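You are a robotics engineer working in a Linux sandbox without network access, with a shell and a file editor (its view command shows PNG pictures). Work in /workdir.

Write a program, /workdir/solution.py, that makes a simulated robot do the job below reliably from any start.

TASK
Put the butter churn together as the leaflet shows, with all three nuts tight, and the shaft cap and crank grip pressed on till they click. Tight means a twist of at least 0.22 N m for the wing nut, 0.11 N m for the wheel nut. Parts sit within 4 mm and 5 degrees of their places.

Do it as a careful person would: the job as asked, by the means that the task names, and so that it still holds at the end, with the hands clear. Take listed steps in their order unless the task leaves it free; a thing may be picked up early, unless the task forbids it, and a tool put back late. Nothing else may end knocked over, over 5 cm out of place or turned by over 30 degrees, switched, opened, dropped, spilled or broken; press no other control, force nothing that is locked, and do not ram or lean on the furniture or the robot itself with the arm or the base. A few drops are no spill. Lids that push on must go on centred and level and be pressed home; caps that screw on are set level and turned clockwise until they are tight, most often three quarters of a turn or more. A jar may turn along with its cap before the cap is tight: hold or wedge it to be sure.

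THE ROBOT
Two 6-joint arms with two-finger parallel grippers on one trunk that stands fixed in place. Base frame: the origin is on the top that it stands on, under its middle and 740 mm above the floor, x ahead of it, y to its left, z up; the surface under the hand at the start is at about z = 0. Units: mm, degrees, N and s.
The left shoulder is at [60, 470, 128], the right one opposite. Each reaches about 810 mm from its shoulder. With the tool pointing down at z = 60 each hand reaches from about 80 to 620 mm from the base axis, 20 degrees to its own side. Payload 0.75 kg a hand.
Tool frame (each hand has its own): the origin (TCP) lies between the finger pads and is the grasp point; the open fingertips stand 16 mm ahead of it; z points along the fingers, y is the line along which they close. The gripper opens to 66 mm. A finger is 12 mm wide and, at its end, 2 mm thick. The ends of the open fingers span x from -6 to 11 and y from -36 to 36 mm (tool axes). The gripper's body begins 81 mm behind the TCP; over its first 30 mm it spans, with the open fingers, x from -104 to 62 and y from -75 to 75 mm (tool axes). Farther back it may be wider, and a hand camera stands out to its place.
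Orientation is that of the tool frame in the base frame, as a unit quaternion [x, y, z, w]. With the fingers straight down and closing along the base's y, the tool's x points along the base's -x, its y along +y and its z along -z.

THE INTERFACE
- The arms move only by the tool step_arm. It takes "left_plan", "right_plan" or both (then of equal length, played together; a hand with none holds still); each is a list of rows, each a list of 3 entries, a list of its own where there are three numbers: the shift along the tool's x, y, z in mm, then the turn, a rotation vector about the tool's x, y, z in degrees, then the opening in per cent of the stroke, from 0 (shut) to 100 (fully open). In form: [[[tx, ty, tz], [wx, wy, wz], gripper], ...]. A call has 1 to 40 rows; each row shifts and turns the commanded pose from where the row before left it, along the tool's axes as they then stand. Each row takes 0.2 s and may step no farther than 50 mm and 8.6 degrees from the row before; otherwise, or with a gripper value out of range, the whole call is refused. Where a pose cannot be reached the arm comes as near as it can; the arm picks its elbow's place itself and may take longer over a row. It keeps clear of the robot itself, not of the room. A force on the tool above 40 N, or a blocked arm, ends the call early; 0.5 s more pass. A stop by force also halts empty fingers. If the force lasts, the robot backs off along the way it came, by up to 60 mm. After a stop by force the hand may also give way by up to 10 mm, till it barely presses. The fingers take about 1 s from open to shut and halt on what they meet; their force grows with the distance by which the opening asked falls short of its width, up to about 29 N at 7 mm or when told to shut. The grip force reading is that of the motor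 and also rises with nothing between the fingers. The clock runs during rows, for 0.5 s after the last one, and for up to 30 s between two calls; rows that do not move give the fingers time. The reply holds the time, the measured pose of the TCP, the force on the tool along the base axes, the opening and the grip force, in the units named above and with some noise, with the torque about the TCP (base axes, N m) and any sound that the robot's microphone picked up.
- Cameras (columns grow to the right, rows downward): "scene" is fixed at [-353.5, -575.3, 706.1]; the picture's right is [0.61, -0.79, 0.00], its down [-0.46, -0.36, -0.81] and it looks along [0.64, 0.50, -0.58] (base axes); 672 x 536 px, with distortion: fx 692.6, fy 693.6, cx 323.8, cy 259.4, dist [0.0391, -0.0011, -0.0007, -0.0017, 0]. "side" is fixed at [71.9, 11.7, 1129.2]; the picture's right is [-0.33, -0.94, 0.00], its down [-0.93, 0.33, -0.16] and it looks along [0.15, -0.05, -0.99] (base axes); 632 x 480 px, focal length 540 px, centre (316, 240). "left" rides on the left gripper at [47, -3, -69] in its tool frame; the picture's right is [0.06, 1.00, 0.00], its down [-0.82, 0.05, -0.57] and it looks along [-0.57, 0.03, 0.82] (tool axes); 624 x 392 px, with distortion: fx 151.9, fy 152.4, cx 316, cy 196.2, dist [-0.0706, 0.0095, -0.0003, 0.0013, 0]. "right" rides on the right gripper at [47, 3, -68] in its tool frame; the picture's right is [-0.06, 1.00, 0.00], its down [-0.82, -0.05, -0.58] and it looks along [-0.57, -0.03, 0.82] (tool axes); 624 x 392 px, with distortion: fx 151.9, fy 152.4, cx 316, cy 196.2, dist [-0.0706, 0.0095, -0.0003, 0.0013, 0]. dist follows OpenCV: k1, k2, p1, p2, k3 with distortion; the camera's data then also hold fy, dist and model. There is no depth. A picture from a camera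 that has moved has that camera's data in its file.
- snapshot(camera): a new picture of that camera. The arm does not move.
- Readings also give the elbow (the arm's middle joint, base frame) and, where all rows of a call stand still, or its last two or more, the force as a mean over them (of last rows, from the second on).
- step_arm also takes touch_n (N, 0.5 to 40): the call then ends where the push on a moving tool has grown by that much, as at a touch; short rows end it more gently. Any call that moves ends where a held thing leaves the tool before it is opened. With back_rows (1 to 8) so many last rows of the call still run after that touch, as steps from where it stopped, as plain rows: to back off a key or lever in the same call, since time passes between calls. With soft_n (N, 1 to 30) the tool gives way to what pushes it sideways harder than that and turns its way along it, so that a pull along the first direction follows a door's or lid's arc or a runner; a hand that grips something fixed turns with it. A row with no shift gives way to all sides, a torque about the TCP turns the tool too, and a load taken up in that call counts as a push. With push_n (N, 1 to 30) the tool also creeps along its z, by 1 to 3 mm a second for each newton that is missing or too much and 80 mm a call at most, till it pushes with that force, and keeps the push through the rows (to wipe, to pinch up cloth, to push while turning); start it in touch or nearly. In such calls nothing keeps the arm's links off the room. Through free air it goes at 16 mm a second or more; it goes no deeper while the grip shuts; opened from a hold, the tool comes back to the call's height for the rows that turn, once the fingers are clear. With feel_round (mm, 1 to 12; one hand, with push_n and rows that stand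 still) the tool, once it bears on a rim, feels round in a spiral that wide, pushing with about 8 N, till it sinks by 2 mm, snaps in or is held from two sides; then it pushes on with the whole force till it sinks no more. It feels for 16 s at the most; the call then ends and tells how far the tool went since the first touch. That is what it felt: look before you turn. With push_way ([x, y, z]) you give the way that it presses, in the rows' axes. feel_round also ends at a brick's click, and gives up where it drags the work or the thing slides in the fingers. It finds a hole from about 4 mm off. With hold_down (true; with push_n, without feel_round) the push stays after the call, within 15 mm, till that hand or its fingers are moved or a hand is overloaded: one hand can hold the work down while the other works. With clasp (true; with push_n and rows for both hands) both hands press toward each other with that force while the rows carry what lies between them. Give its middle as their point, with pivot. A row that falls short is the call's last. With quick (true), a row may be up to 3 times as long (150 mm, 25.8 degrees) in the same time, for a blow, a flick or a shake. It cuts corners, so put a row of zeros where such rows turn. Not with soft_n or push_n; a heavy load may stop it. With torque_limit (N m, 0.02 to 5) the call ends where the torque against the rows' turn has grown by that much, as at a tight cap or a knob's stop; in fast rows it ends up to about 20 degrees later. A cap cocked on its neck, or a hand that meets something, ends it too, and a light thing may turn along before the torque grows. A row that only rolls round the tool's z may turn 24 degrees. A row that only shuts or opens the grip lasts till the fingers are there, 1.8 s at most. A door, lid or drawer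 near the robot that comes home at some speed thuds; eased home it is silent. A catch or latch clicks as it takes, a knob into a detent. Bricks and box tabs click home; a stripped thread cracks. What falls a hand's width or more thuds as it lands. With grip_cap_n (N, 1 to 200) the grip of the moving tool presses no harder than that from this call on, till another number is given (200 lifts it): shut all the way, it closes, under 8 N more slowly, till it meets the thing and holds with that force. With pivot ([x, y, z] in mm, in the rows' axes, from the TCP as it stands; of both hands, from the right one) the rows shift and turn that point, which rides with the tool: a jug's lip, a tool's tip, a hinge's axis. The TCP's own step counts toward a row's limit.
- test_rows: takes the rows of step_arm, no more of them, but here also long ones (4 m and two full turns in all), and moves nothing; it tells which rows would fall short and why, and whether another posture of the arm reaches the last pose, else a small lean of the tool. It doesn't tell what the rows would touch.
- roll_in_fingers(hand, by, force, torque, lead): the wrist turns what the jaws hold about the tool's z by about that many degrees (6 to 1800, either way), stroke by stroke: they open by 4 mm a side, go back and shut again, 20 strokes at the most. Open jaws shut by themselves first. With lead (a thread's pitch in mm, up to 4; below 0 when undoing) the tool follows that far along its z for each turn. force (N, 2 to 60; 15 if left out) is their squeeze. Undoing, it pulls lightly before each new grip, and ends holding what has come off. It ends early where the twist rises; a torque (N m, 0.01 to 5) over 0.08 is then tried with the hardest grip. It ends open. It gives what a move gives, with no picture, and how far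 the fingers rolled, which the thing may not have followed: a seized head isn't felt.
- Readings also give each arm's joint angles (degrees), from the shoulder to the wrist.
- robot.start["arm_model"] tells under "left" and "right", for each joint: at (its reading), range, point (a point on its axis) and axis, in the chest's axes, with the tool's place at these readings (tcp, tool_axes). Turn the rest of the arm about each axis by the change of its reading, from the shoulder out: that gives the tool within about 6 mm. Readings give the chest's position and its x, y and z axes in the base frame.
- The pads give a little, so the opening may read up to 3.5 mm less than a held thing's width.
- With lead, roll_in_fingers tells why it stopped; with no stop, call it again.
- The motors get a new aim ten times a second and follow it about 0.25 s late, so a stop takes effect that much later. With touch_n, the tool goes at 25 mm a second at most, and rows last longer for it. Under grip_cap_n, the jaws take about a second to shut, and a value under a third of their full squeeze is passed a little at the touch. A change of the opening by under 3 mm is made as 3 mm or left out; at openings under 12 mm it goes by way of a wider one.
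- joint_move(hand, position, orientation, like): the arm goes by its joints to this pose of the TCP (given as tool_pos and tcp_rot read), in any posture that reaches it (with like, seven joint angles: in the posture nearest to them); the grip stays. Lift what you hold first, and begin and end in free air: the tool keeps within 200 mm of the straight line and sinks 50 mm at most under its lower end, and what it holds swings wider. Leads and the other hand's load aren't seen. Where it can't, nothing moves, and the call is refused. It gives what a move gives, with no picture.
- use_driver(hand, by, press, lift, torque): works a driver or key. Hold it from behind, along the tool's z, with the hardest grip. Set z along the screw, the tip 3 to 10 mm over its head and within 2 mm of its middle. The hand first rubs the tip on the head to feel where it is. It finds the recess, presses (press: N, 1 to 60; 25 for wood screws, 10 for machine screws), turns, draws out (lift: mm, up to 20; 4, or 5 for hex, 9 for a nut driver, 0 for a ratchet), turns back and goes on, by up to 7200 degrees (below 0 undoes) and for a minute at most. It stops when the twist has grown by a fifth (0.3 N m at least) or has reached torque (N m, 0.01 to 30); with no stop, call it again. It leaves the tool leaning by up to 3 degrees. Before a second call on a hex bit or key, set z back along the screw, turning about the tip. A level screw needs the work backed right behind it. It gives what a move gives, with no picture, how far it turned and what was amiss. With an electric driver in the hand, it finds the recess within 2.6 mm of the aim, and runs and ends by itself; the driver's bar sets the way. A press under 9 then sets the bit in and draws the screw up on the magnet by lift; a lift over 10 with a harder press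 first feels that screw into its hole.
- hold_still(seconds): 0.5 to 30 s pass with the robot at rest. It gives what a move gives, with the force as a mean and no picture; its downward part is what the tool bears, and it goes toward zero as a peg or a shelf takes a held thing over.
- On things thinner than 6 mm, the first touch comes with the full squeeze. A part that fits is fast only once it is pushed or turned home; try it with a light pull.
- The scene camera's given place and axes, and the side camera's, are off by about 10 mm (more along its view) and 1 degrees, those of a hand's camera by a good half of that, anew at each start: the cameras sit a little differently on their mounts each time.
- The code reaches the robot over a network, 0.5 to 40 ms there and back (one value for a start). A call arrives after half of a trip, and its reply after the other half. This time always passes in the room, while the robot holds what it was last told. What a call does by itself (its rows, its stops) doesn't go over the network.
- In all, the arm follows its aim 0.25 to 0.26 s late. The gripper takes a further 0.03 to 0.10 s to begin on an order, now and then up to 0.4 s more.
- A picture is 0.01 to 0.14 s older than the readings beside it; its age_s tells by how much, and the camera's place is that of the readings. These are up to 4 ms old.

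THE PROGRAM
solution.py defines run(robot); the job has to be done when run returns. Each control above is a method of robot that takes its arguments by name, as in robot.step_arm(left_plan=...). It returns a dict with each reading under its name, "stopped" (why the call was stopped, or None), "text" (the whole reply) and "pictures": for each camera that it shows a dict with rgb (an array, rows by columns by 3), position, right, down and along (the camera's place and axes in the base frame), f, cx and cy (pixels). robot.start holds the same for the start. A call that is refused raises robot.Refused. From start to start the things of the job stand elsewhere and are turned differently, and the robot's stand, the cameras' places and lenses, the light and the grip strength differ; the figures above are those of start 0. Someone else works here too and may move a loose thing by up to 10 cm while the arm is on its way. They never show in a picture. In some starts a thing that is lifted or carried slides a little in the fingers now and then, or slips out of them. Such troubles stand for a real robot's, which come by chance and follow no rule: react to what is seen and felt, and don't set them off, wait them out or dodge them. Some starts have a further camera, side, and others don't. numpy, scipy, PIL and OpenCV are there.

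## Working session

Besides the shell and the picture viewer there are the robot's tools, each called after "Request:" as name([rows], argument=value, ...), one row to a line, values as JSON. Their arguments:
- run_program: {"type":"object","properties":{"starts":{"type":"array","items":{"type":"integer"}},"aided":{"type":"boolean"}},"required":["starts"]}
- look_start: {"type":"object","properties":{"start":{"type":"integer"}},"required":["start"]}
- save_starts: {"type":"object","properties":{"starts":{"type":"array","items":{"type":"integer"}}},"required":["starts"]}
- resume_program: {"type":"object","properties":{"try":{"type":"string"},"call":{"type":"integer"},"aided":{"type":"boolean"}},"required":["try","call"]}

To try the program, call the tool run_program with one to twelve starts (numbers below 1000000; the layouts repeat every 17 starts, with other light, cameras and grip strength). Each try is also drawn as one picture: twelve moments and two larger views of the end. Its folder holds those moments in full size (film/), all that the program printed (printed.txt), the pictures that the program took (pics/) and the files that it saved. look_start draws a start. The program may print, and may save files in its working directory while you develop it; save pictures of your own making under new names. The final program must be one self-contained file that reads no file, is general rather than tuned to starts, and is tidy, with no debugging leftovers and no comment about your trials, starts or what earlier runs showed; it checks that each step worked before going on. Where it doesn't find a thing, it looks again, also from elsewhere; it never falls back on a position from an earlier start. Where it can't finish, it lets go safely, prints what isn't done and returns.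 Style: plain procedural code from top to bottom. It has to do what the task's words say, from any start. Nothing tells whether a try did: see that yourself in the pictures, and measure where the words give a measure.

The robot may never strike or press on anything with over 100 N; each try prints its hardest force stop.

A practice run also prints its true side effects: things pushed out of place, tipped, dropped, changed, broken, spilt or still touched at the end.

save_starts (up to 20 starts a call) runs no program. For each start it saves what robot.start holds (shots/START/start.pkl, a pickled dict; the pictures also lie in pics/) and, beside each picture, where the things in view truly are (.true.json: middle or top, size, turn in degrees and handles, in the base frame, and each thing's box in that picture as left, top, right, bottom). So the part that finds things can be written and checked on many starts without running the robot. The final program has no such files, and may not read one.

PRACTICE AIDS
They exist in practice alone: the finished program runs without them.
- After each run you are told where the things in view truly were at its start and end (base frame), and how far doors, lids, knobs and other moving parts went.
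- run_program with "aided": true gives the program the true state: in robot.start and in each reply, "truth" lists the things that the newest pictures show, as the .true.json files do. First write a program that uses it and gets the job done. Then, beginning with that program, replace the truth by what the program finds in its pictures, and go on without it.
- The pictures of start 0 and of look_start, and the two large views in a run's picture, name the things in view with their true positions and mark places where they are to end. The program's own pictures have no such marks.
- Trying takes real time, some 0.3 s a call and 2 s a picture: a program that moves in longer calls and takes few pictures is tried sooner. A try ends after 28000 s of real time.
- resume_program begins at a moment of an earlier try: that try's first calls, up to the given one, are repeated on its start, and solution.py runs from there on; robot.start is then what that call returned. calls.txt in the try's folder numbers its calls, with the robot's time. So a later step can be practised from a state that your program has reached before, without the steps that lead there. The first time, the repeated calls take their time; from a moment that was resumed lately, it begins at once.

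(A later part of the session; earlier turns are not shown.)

```bash
cd /workdir; cat src/g_handle.py src/h_seat.py
```

```text
# ---------------------------------------------------------------- taking parts and setting them down

# How each upright part is taken: radius and height of the point between the pads, the lowest level for the
# fingertips, the width there, and the bearings of the closing line.
ALL_ROUND = range(0, 180, 15)
GRIPS = {
    "jar": (50.5, 97, 82, 3, range(0, 360, 15)),
    "shaft": (0, 124, 110, 7, ALL_ROUND),
    "paddle": (27, 23, 15, 6, range(0, 360, 90)),
    "seal": (49.2, 12, 3, 11.6, range(0, 360, 15)),
    "lid": (0, 21, 16, 24, ALL_ROUND),
    "wing nut": (0, 9, 5, 15.6, [90]),
    "cork": (0, 19, 13, 26, ALL_ROUND),
    "pinion": (0, 6, 2.5, 26.5, range(18, 180, 36)),
    "cap": (0, 8, 3, 16, ALL_ROUND),
    "spacer": (0, 7, 2.5, 19, ALL_ROUND),
    "wheel": (0, 15, 11.5, 22, ALL_ROUND),
    "wheel nut": (0, 16, 9, 22.6, np.arange(22.5, 180, 45)),
    "grip": (0, 39, 28, 20.6, ALL_ROUND),
}
# For a part on its side or on its head: the height along its axis at which it is taken, and the width there.
LYING_GRIPS = {"wing nut": (15.5, 36), "grip": (38, 20.6), "cork": (17, 25.8), "cap": (8.5, 16), "spacer": (8, 18.8),
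               "pinion": (7.5, 26.5), "wheel nut": (15, 23)}
# How a part lies on its side: its axes and the height of its origin.
LYING = {"wing nut": (rot_x(90), 7.8), "grip": (rot_y(86), 7.5), "cork": (rot_y(90), 12.9), "cap": (rot_y(90), 8),
         "spacer": (rot_y(90), 9.4), "pinion": (rot_y(90), 12.8), "wheel nut": (rot_y(90), 11.5)}
# How far the hand can lean over when it stands a part up, and from what tilt the part then rights itself.
LEANS = {"wing nut": (46, 25), "grip": (58, 3)}
PITCHES, LYING_PITCHES, ROLLS = (0, 15, -15, 30, -30), (0, 20, -20, 30, -30, 39, -39), (0, 7, -7)


# The least support by which a part counts as seen; glass, teeth and thin steel show their edges less clearly.
FAINT = {"jar": 0.18, "shaft": 0.2, "wheel": 0.18, "pinion": 0.24, "wing nut": 0.28, "wheel nut": 0.28}


def is_seen(part, support):
    return support > FAINT.get(part.name, 0.3)


def named(name, slot=0):
    return [part for part in world.parts if part.name == name][slot]


def upright(part):
    return part.axes[2, 2] > 0.9


def on_head(axes):
    return axes[2, 2] < -0.9


def middle(part):
    return part.p + part.axes[:, 2] * (part.shape.height - 10) / 2


def grasps(part, pitches, rolls=(0,)):
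    """The ways to take a part: pose of the tool, the point between the pads and the part's width there."""
    if upright(part):
        radius, height, floor, width, bearings = GRIPS[part.name]
        own = bearing(part.axes[:, 0])
        spots = [(part.p + part.axes @ polar(radius, b, height), own + b + 90 * (part.name == "paddle")) for b in bearings]
        floor += part.p[2]
    else:
        (height, width), floor = LYING_GRIPS[part.name], 0.8
        bearings = range(0, 180, 20) if on_head(part.axes) else [bearing(part.axes[:, 2]) + 90]
        spots = [(part.p + height * part.axes[:, 2], closing) for closing in bearings]
    top = part.p[2] + (part.shape.balls @ np.r_[part.axes[2], 1]).max()
    wings = part.axes[:, 0] * (part.name == "wing nut")
    opening = width + (11 if width > 30 else 16)
    for point, closing in spots:
        for yaw in (closing + 90, closing - 90):
            slope = np.clip(0.7 * np.arcsin(wings[2]) / DEG, -20, 20) * np.sign(wings @ polar(1, yaw + 90))
            for pitch in pitches:
                for roll in rolls:
                    axes = rot_z(yaw) @ rot_x(slope + roll) @ facing(0, pitch)
                    tip = floor + 5 * abs(axes[2, 0]) + (opening / 2 + 2) * abs(axes[2, 1])
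                    beyond = max((point[2] - tip) / -axes[2, 2], -1 if wings.any() else 2.5)
                    beyond = beyond if upright(part) else min(beyond, 1.4 * height - 7)
                    p = point + axes @ [-PAD, 0, beyond - 16]
                    yield Record(p=p, axes=axes, point=point, width=width, opening=opening, pitch=pitch, roll=roll,
                                 rise=max(top - tip, 0) + 16, in_hand=(part.p - p) @ axes, in_hand_axes=axes.T @ part.axes)


def strain_of_pose(arm, p, axes, rise, opening, balls, margin):
    """How awkward it is to come down to a pose from above; None if it cannot be done."""
    if not (within_reach(arm, p, axes, 598) and within_reach(arm, p + rise * UP, axes, 598)):
        return None
    q = joints_for(arm, p, axes)
    gap = clearance(arm, q, balls, opening)
    if gap > margin:
        gap = min(gap, clearance(arm, joints_for(arm, p + rise * UP, axes), balls, opening))
    if gap < margin:
        return None
    stretch = norm(p - WRIST * axes[:, 2] - arm.shoulder)
    return 0.05 * abs(q[5]) + 0.1 * abs(q[3]) + 0.5 * max(stretch - 575, 0) + 1.5 * max(14 - gap, 0)


def pegs(part):
    """The balls of a part's axle or pin, which the hand must keep off."""
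    balls = part.shape.balls
    return balls[(part.name in ("lid", "wheel")) & (balls[:, 2] > 15) & (norm(balls[:, :2]) > 20)]


def ranked_grasps(arm, part, pitches, rolls=(0,)):
    balls, ranked = np.vstack([things(but=part), moved(pegs(part), part.p, part.axes)]), []
    for grasp in grasps(part, pitches, rolls):
        cost = strain_of_pose(arm, grasp.p, grasp.axes, grasp.rise + 10, grasp.opening, balls, 3 if part.p[2] < 9 else 0)
        if cost is not None:
            grasp.cost = cost + 0.6 * abs(grasp.pitch) + 2 * abs(grasp.roll) + world.dice.uniform(0, 4 * world.setbacks)
            ranked.append(grasp)
    return sorted(ranked, key=lambda grasp: grasp.cost)


def holding_pose(hold, p, axes):
    """The tool's pose that puts a held part at this pose."""
    tool = axes @ hold.in_hand_axes.T
    return p - tool @ hold.in_hand, tool


def neighbours(part, within=130):
    return [other for other in world.parts if other is not getattr(part, "stands_for", part) and other.found
            and norm((other.p - part.p)[:2]) < within]


def refit(part, views, spread=3.0):
    """Fits a resting part to some views; gives the support. A lying wing nut may have rolled onto a wing."""
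    yaw = 2 * spread if part.shape.period or not upright(part) else 0
    roll = 8 * (part.name == "wing nut" and not upright(part))
    part.p, part.axes, support = fit(views, part.shape, part.p, part.axes, [spread, spread, 0, roll, 0, yaw], neighbours(part),
                                     middle(part), rot_z(bearing(part.axes[:, 2])))
    return support


def carry_along(arm):
    """Updates the held part's pose from the tool's."""
    part = arm.held
    part.p, part.axes = arm.p + arm.axes @ part.in_hand, arm.axes @ part.in_hand_axes


def come_down_on(arm, part, grasp):
    """Brings the open fingers round a part, by sight."""
    p, axes = holding_pose(grasp, part.p, part.axes)
    travel(arm, p + (grasp.rise + 10) * UP, axes)
    views = [look(arm)]
    support = refit(part, views)
    note('hover', part.name, arm.name, grasp.pitch, '%.2f' % support)
    if not is_seen(part, support):
        raise Trouble("the %s is not where it was" % part.name)
    p, axes = holding_pose(grasp, part.p, part.axes)
    settle(arm, p + grasp.rise * UP, axes, 0.9, back=10, tries=3)
    sink(arm, p[2], 10)
    support = refit(part, views + [look(arm)], 1.5)
    p, axes = holding_pose(grasp, part.p, part.axes)
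    note('at grasp', (arm.p - p) @ axes, '%.2f' % support)
    if not is_seen(part, support) or arm.p[2] > p[2] + 4:
        relax(arm)
        move_to(arm, arm.p + (grasp.rise + 10) * UP)
        raise Trouble("the fingers do not get round the %s" % part.name)
    if abs((p - arm.p) @ axes[:, 0]) > 2:
        edge_up(arm, at_height(p, arm.p[2]), axes)


def take(arm, part, grasp):
    """Takes a part with the grasp, as it lies now, and lifts it a little."""
    make_way(arm)
    set_fingers(arm, grasp.opening)
    come_down_on(arm, part, grasp)
    set_fingers(arm, 0)
    note('shut', arm.opening, grasp.width)
    held = grasp.width - 6 < arm.opening < grasp.width + 4
    if held:
        arm.held, part.grasp, part.width = part, grasp, grasp.width
        part.in_hand, part.in_hand_axes = (part.p - arm.p) @ arm.axes, arm.axes.T @ part.axes
        part.pinch = (grasp.point - grasp.p) @ grasp.axes
        part.in_hand[1] = grasp.in_hand[1]
        view = look(arm)
        keep_hold(arm, view, fit_in_hand(view, part, [0.7, 1, 0.3, 0.7, 0.3, 3]))
        rest = part.p, part.axes
        move_to(arm, arm.p + 30 * UP, step=8)
        view = look(arm)
        if measure_hold(arm, view):
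            behind = fit([view], part.shape, *rest, [1, 1, 0, 0, 0, 0])
            held = evidence(view, part.shape, *behind) < 1.05 * part.evidence
            note('stayed?', evidence(view, part.shape, *behind), part.evidence)
        if not held:
            arm.held, (part.p, part.axes) = None, rest
    if not held:
        set_fingers(arm, grasp.opening)
        move_to(arm, arm.p + (grasp.rise + 10) * UP)
        raise Trouble("the fingers have not got hold of the %s" % part.name)
    part.in_holder = False


def fit_in_hand(view, part, spread):
    """Fits a held part to a view, with the spread given along the tool's axes."""
    turns = part.shape.period > 0 or part.name in ("jar", "seal") or not upright(part)
    return fit([view], part.shape, view.p + view.axes @ part.in_hand, view.axes @ part.in_hand_axes,
               np.r_[spread[:5], spread[5] * turns], (), view.p + view.axes @ part.pinch, view.axes)


def keep_hold(arm, view, fitted):
    """Takes a fit as the way the held part sits in the fingers, and remembers where the view shows its edges."""
    part = arm.held
    note('hold', part.name, (fitted[0] - view.p) @ view.axes - part.in_hand, rot_vector(view.axes.T @ fitted[1] @ part.in_hand_axes.T), fitted[2])
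    part.p, part.axes, _ = fitted
    part.in_hand, part.in_hand_axes = (part.p - view.p) @ view.axes, view.axes.T @ part.axes
    part.edges, part.evidence = clear_edges(view, part), evidence(view, part.shape, *fitted)
    carry_along(arm)


def measure_hold(arm, view):
    """Finds anew how the held part sits in the fingers if its edges have moved in the picture; tells whether they have."""
    part = arm.held
    carry_along(arm)
    share = share_in_place(view, *part.edges)
    note('in place', part.name, '%.2f' % share, len(part.edges[0]), seen(part.name))
    if share > 0.5:
        return False
    near = fit_in_hand(view, part, [1.5, 1.5, 1, 1, 1 if part.name == "shaft" else 2, 3])
    far = fit_in_hand(view, part, [3, 1.5, 2 + 0.05 * part.shape.height, 3, 22, 6])
    note('  near, far', evidence(view, part.shape, *near), evidence(view, part.shape, *far))
    keep_hold(arm, view, far if evidence(view, part.shape, *far) > 1.15 * evidence(view, part.shape, *near) else near)
    return True


def has_slid(part):
    """Tells whether a held part has tilted in the fingers; its grasp is then taken to be as it is now."""
    slid = part.in_hand_axes[:, 2] @ part.grasp.in_hand_axes[:, 2] < np.cos(5 * DEG)
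    if slid:
        part.grasp = Record(**{**vars(part.grasp), "in_hand": part.in_hand, "in_hand_axes": part.in_hand_axes})
    return slid


def relax(arm):
    """Takes the strain out of the arm where it stands."""
    drive(arm, [arm.q - sag(arm.q)], 4)


def let_go(arm):
    part = arm.held
    carry_along(arm)
    relax(arm)
    set_fingers(arm, part.grasp.opening)
    arm.held = None
    move_to(arm, arm.p + (part.grasp.rise + 10) * UP, step=10)


def footprint(part):
    return moved(part.shape.balls, part.p, part.axes) * [1, 1, 0, 1]


def free_spots(part, keep_off):
    """Spots of the table with room for a part, the roomy and near ones first."""
    spots = MAP[::8, ::8].reshape(-1, 3).astype(float)
    reach = np.min([norm((spots - arm.shoulder)[:, :2]) for arm in world.arms], 0)
    spots = np.array([spot for spot in spots[(reach > 240) & (reach < 545)] if cv2.pointPolygonTest(world.table, spot[:2], False) > 0])
    balls = np.vstack([footprint(other) for other in world.parts if other.found and other is not part] + list(keep_off)
                      + [TRUNK[TRUNK[:, 2] < 120] + [0, 0, 0, 25], world.leaflet_balls + [0, 0, 0, 25]])
    spare = np.array([(norm(balls[:, :2] - spot[:2]) - balls[:, 3]).min() for spot in spots])
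    spare -= part.shape.radius if upright(part) else part.shape.height - 10
    order = np.argsort(0.15 * norm(spots - part.p) - np.minimum(spare, 55))
    return spots[order][spare[order] > 14]


def tilt_left(part, grasp):
    """How far from upright a part still is when the hand leans over as far as it can; 90 if it would not stand then.

    For a part that stood on its head: how far from lying on its side."""
    most, steady = LEANS.get(part.name, (46, 15))
    tilt = np.arccos(np.clip(-grasp.in_hand_axes[2, 2], -1, 1)) / DEG - 90 * on_head(grasp.axes @ grasp.in_hand_axes)
    return max(tilt - most, 0) if tilt - most < steady else 90


def set_down_poses(part, grasp, spot):
    """Poses of a held part on the table at a spot: upright or on its side if it can be, or else as it lay."""
    tilt, way, axes = tilt_left(part, grasp), np.cross(UP, grasp.in_hand_axes[2]), grasp.axes @ grasp.in_hand_axes
    way, z = way / max(norm(way), 1e-9), (grasp.p + grasp.axes @ grasp.in_hand)[2]
    if tilt < 90 and on_head(axes):
        z, axes = LYING[part.name][1] + 20 * np.sin(tilt * DEG), rot(way * (90 + tilt))
    elif tilt < 90:
        z, axes = 7.6 * np.sin(tilt * DEG), rot(way * tilt)
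    return [(spot + z * UP, rot_z(yaw) @ axes) for yaw in range(0, 360, 20)]


def handy_poses(arm, part, grasp, spot, balls):
    """The four handiest poses in which an arm can set a part down at a spot."""
    poses = [(strain_of_pose(arm, *holding_pose(grasp, p, axes), grasp.rise + 14, grasp.opening, balls, 4), n, p, axes)
             for n, (p, axes) in enumerate(set_down_poses(part, grasp, spot))]
    return [pose[2:] for pose in sorted(pose for pose in poses if pose[0] is not None)[:4]]


def at_rest(part, p, axes):
    """The part as it will rest once it is let go at this pose."""
    if axes[2, 2] > 0.9:
        p, axes = at_height(p, 0), rot_z(bearing(axes[:, 0]))
    elif not on_head(axes) and part.name != "wing nut":
        lying, z = LYING[part.name]
        p, axes = at_height(p, z), rot_z(bearing(axes[:, 2]) - bearing(lying[:, 2])) @ lying
    return Record(**{**vars(part), "p": p, "axes": axes, "stands_for": part})


def plan_shifting(part, spots, suits):
    """An arm and a grasp with which a part can be brought to one of the spots so that it suits there, and its pose."""
    choices = [(tilt_left(part, grasp) // 8, grasp.cost, arm.name, n, arm, grasp) for arm in world.arms
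               for n, grasp in enumerate(ranked_grasps(arm, part, PITCHES if upright(part) else LYING_PITCHES, ROLLS))]
    balls, tried = things(but=part), {}
    for *_, arm, grasp in sorted(choices):
        kind = arm.name, grasp.pitch, grasp.roll, round(grasp.in_hand_axes[0, 2])
        tried[kind] = tried.get(kind, 0) + 1
        if tried[kind] > 2:
            continue
        for spot in [spot for spot in spots if norm((spot - arm.shoulder)[:2]) < 585 + 3 * abs(grasp.pitch)][:25]:
            for p, axes in handy_poses(arm, part, grasp, spot, balls):
                if suits(at_rest(part, p, axes)):
                    return arm, grasp, p, axes
    return None


def set_down(arm, p, axes):
    """Sets the held part down on the table at a pose, and looks where it has come to rest."""
    part = arm.held
    tool = holding_pose(part.grasp, p, axes)[1]
    travel(arm, p - tool @ part.in_hand + 30 * UP, tool)
    measure_hold(arm, look(arm))
    if has_slid(part):
        raise Trouble("the %s has slid in the fingers" % part.name)
    tool_p = p - tool @ part.in_hand
    settle(arm, tool_p + 14 * UP, tool, 2, back=10, tries=1)
    sink(arm, tool_p[2] - 1.5, 8)
    note('set down', arm.p - tool_p, arm.force)
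    let_go(arm)
    rest = at_rest(part, p, axes)
    part.p, part.axes = at_height(part.p, rest.p[2]), rest.axes
    support = refit(part, [look(arm)], 4)
    part.dropped |= not is_seen(part, support)
    note('rests', part.p, '%.2f' % support, seen(part.name))


def shift_part(part, arm, grasp, p, axes):
    """Takes a part and sets it down elsewhere on the table."""
    note('shift', part.name, arm.name, grasp.pitch, grasp.roll, part.p, '->', p, axes[:, 2])
    take(arm, part, grasp)
    set_down(arm, p, axes)


def put_back(arm):
    """Sets the held part down on a free spot near by."""
    part, base = arm.held, named("base")
    carry_along(arm)
    if norm((part.p - base.p)[:2]) < 90:
        follow(arm, raised(arm, arm.q, arm.p[2] + max(190 - part.p[2], 15)) or [arm.q], 8)
    measure_hold(arm, look(arm))
    has_slid(part)
    balls = things()
    for spot in free_spots(part, [np.array([np.r_[base.p, 110]])]):
        for p, axes in handy_poses(arm, part, part.grasp, spot, balls):
            if route(arm, arm.q, joints_for(arm, *holding_pose(part.grasp, p + 30 * UP, axes)), 7):
                note('put back', part.name, p)
                return set_down(arm, p, axes)
    raise Trouble("there is no room to set the %s down" % part.name)


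def clear_away(part, keep_off):
    """Sets a part down out of the way, within the working arm's reach if it can be."""
    examine(part)
    spots = free_spots(part, keep_off)
    plan = (plan_shifting(part, [spot for spot in spots if norm((spot - world.worker.shoulder)[:2]) < 550], lambda rest: True)
            or plan_shifting(part, spots, lambda rest: True))
    if plan:
        shift_part(part, *plan)
    return bool(plan)


def can_be_taken(part):
    """Whether a hand can take a part so that it can then stand upright."""
    pitches = (0, 15, -15) if upright(part) else LYING_PITCHES
    return any(tilt_left(part, grasp) < 90 for arm in world.arms for grasp in ranked_grasps(arm, part, pitches, ROLLS))


def make_room(part):
    """Clears away a loose part that keeps the hands from this one; tells whether there was one."""
    loose = sorted((other for other in neighbours(part) if other.name in GRIPS and not other.fitted and not other.in_holder),
                   key=lambda other: norm(other.p - part.p))
    for group in [[other] for other in loose] + [loose]:
        everything, world.parts = world.parts, [other for other in world.parts if not any(other is one for one in group)]
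        freed = can_be_taken(part)
        world.parts = everything
        if freed and any(clear_away(other, [np.array([np.r_[part.p, 90], np.r_[named("base").p, 140]])]) for other in group):
            return True
    return False



# ---------------------------------------------------------------- putting a part in its place

# Where each part belongs: the part that it sits on, its place in that one's axes (one for each of its kind), and how
# far above its place it first meets something.
PLACES = {
    "jar": ("base", [(0, 0, 10)], 5.5),
    "shaft": ("jar", [(0, 0, 7)], 24.5),
    "paddle": ("shaft", [(0, 0, 30), (0, 0, 60)], None),
    "seal": ("jar", [(0, 0, 101)], 11),
    "lid": ("base", [(0, 0, 125)], 23),
    "wing nut": ("lid", [(STUD, 0, 14), (-STUD, 0, 14)], 12),
    "cork": ("lid", [(0, CORK_HOLE, 2.5)], 11.5),
    "pinion": ("shaft", [(0, 0, 134)], None),
    "cap": ("shaft", [(0, 0, 151)], None),
    "spacer": ("lid", [(0, AXLE, 14)], 41),
    "wheel": ("lid", [(0, AXLE, 26)], 29),
    "wheel nut": ("lid", [(0, AXLE, 47)], 12),
    "grip": ("wheel", [(CRANK, 0, 12)], 15),
}
SHAFT_LENGTH = 157.5
NUTS = ("wing nut", "wheel nut")
# The steps in degrees by which parts that fit only in certain turns are twisted where they stall.
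TWISTS = {"lid": 0.8, "paddle": 3, "pinion": 3.5, "wheel": 2.3}
# How far beside the place that was seen each further try is aimed, in the part's axes.
NUDGES = 1.2 * np.array([[0, 0, 0], [0, 0, 0], [1, 0, 0], [-1, 0, 0], [0, 1, 0], [0, -1, 0]])


def lid_yaw():
    """The lid's turn on the studs that has its axle on the far side."""
    axes = named("base").axes
    return bearing(axes[:, 0]) + 180 * (axes[0, 1] < 0)


def seat_of(part):
    """Where a part belongs as the churn stands now: its place, the mouth where it starts on, and the turns that fit."""
    host, places, entry = PLACES[part.name]
    host, shaft = named(host), named("shaft")
    p = host.p + host.axes @ places[part.slot]
    mouth = shaft.p + SHAFT_LENGTH * shaft.axes[:, 2] if entry is None or part.name == "lid" else p + entry * UP
    if part.name == "lid":
        yaws = [lid_yaw(), lid_yaw() + 180]
    elif part.name in ("paddle", "pinion"):
        yaws = bearing(shaft.axes[:, 0]) + np.arange(0, 360, 90)
    elif part.name == "wheel":
        pinion = named("pinion")
        line = bearing(p - pinion.p)
        tooth = wrap(bearing(pinion.axes[:, 0]) + 18 - line, 36)
        yaws = line - tooth * 10 / 32 + 11.25 * np.array([8, -8, 6, -6, 4, -4, 2, -2, 0])
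    else:
        yaws = range(0, 360, 15)
    return Record(p=p, mouth=mouth, turns=[rot_z(yaw) for yaw in yaws])


def best_turn(arm, part, grasp, seat, balls):
    """The cost and the axes of the handiest turn in which a grasp can bring the part to its seat, or None."""
    lowest = at_height(seat.p, release_level(part, seat))
    rise = max(seat.mouth[2] + 15 - lowest[2], grasp.rise + 10, {"jar": 150, "shaft": 125}.get(part.name, 0))
    costs = [strain_of_pose(arm, *holding_pose(grasp, lowest, axes), rise, grasp.opening, balls, 0.5) for axes in seat.turns]
    extra = 100 if part.name == "lid" else 1.5 if part.name == "wheel" else 0
    return min(((cost + extra * n, n, axes) for n, (cost, axes) in enumerate(zip(costs, seat.turns)) if cost is not None), default=None)


def release_level(part, seat):
    """The paddles slide the last of their way down the shaft by themselves."""
    return max(seat.p[2], 94) if part.name == "paddle" else seat.p[2]


def plan_fitting(arm, part, seat):
    """A grasp that suits both ends of the part's way: its cost, the arm and the grasp; or None."""
    pitches = (0,) if part.name in NUTS else PITCHES + (40,) * (part.name == "shaft")
    balls, best = things(but=part), None
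    for grasp in ranked_grasps(arm, part, pitches):
        if best and best[0] < grasp.cost + 2:
            break
        turn = None if part.name == "paddle" and grasp.in_hand[0] < 0 else best_turn(arm, part, grasp, seat, balls)
        if turn and (best is None or turn[0] + grasp.cost < best[0]):
            best = turn[0] + grasp.cost, arm, grasp
    return best


def fetch(part, seat):
    """Takes the part with the hand that can best put it on; first brings it within reach, or stands it up, if need be."""
    for _ in range(5):
        examine(part)
        if part.p[2] < 9 and not part.in_holder and not can_be_taken(part) and make_room(part):
            continue
        plans = [plan for arm in world.arms for plan in [upright(part) and plan_fitting(arm, part, seat)] if plan]
        if plans:
            _, arm, grasp = min(plans, key=lambda plan: plan[0])
            take(arm, part, grasp)
            return arm
        spots = free_spots(part, [np.array([np.r_[named("base").p, 110]])])
        handy = [spot for spot in spots if norm((spot - world.worker.shoulder)[:2]) < 560]
        plan = (plan_shifting(part, handy, lambda rest: not upright(rest) or plan_fitting(world.worker, rest, seat))
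                or plan_shifting(part, sorted(spots, key=lambda spot: norm(spot - world.worker.shoulder)),
                                 lambda rest: not upright(part) or norm(rest.p - part.p) > 30))
        if not plan:
            break
        shift_part(part, *plan)
    raise Trouble("the %s cannot be taken" % part.name)


def gauge(view, parts):
    """How far a view shows fitted parts from where they are taken to be."""
    tracks = [track for part in parts for track in edge_tracks([view], part.shape, part.p, part.axes,
                                                               neighbours(part), part.p, np.eye(3))]
    total, stiffness = np.zeros(3), np.array([0.5, 0.5, 8.0])
    for reach in (3, 2, 2) if tracks else ():
        shifted = [(slopes, pixels + motion[:, :, :3] @ total, normals, motion) for slopes, pixels, normals, motion in tracks]
        misfit, weight, change = edge_misfits(shifted, reach)
        a, step = change[:, :3], np.zeros(3)
        for _ in range(3):
            w = weight / (1 + ((misfit - a @ step) / 0.6) ** 2) / 1.5 ** 2
            step = np.linalg.solve(a.T @ (a * w[:, None]) + np.diag(stiffness), a.T @ (w * misfit) - total * stiffness)
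        total += step
    return at_height(total, 0)


def landmarks(part):
    """The fitted parts by which a part is lined up with its mouth."""
    names = {"jar": ["base"], "shaft": ["jar"], "paddle": ["shaft"], "seal": ["jar", "base"], "lid": ["base", "seal"],
             "wing nut": ["lid", "base"], "pinion": ["lid", "shaft"], "cap": ["lid", "pinion", "shaft"],
             "wheel nut": ["lid", "wheel"], "grip": ["lid", "wheel"]}.get(part.name, ["lid"])
    return [named(name) for name in names]


def lower_to(arm, z):
    """Lowers the held part till its foot is at height z; tells whether it got there."""
    carry_along(arm)
    there = sink(arm, arm.p[2] - arm.held.p[2] + z)
    carry_along(arm)
    return there


def ease_down(arm, z, enough):
    """Lowers the held part toward height z, and twists it to and fro while it stalls above enough; tells whether it got past."""
    part = arm.held
    lower_to(arm, z)
    for side in (1, 1, 1, -1, -1, -1, -1, -1, -1, 1, 1, 1) if part.name in TWISTS else ():
        if part.p[2] < enough:
            break
        shift(arm, np.zeros(3), side * TWISTS[part.name] * UP, part.p)
        lower_to(arm, z)
        note('  twist', side, part.p[2] - enough, arm.force)
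    return part.p[2] < enough


def feel_for_mouth(arm):
    """Lets the held part feel round for the mouth that it stands on."""
    take_readings(world.robot.step_arm(**{arm.name + "_plan": [[[0, 0, 0], [0, 0, 0], 0]] * 3}, push_n=5, feel_round=3,
                                       push_way=(-arm.axes[2]).tolist()))
    arm.aim, arm.rows, arm.level = arm.q.copy(), np.inf, arm.p[2]
    note('felt', world.reply["stopped"])
    check_hold(arm)
    carry_along(arm)


def start_on(arm, part, seat, axes, mouth, guides, back=16):
    """Lines the held part up over a mouth by sight of some fitted parts, and lowers it till it has entered.

    Gives up at once, and tells so, if the part has slid in the fingers."""
    hover = mouth + 5 * UP
    holes = np.array([(0, 0, 0)] + (PLACES["wing nut"][1] if part.name == "lid" and back < 16 else []))
    for attempt, nudge in enumerate(NUDGES):
        settle(arm, *holding_pose(part, hover + 0.25 * back * UP, axes), 1.5, back=back, tries=2)
        view = look(arm)
        measure_hold(arm, view)
        if has_slid(part):
            move_to(arm, arm.p + 15 * UP)
            return False
        if part.name == "jar" and refit(Record(**vars(named("base")), stands_for=named("base")), [view], 1) < 0.2:
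            raise Trouble("the base is not where it was")
        off = gauge(view, guides)
        miss = settle(arm, *holding_pose(part, hover + off + axes @ nudge, axes), 0.5, part.in_hand + holes @ part.in_hand_axes.T, back)
        note('gauge', off, 'miss', miss.ravel(), seen(part.name))
        entered = max(mouth[2] - 3, seat.p[2] + 1.5 + 1.5 * (part.name == "cap"))
        if not ease_down(arm, max(mouth[2] - 6, seat.p[2] - 3), entered) and attempt % 2 and part.shape.radius < 25:
            feel_for_mouth(arm)
        note('entered', part.p - mouth, arm.force)
        if part.p[2] < entered:
            return True
        relax(arm)
        move_to(arm, arm.p + 0.75 * back * UP)
    raise Trouble("the %s does not go on" % part.name)


def put_on(arm, part, seat):
    """Brings the held part down into its place, as far as it will go; the hand keeps hold of it."""
    for slides in range(3):
        turn = best_turn(arm, part, part.grasp, seat, things(but=part))
        if turn is None:
            raise Trouble("the %s cannot be brought to its place" % part.name)
        axes = turn[2]
        if part.name in NUTS:
            axes = rot_z(joints_for(arm, *holding_pose(part, seat.p, axes))[5] + 150) @ axes
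        travel(arm, *holding_pose(part, seat.mouth + 20 * UP, axes))
        if start_on(arm, part, seat, axes, seat.mouth, landmarks(part)):
            break
        if part.shape.radius < 25 and part.name != "shaft" or slides == 2:
            raise Trouble("the %s has slid in the fingers" % part.name)
    if part.name == "lid":
        studs = seat.p + PLACES["lid"][2] * UP
        ease_down(arm, studs[2] + 7, studs[2] + 9)
        if not start_on(arm, part, seat, axes, studs, [named("base")], 8):
            raise Trouble("the lid has slid in the fingers")
    if part.name not in NUTS:
        level = release_level(part, seat)
        ease_down(arm, level - 3, level + 2.5)
    note('down', part.p - seat.p, arm.force)
```

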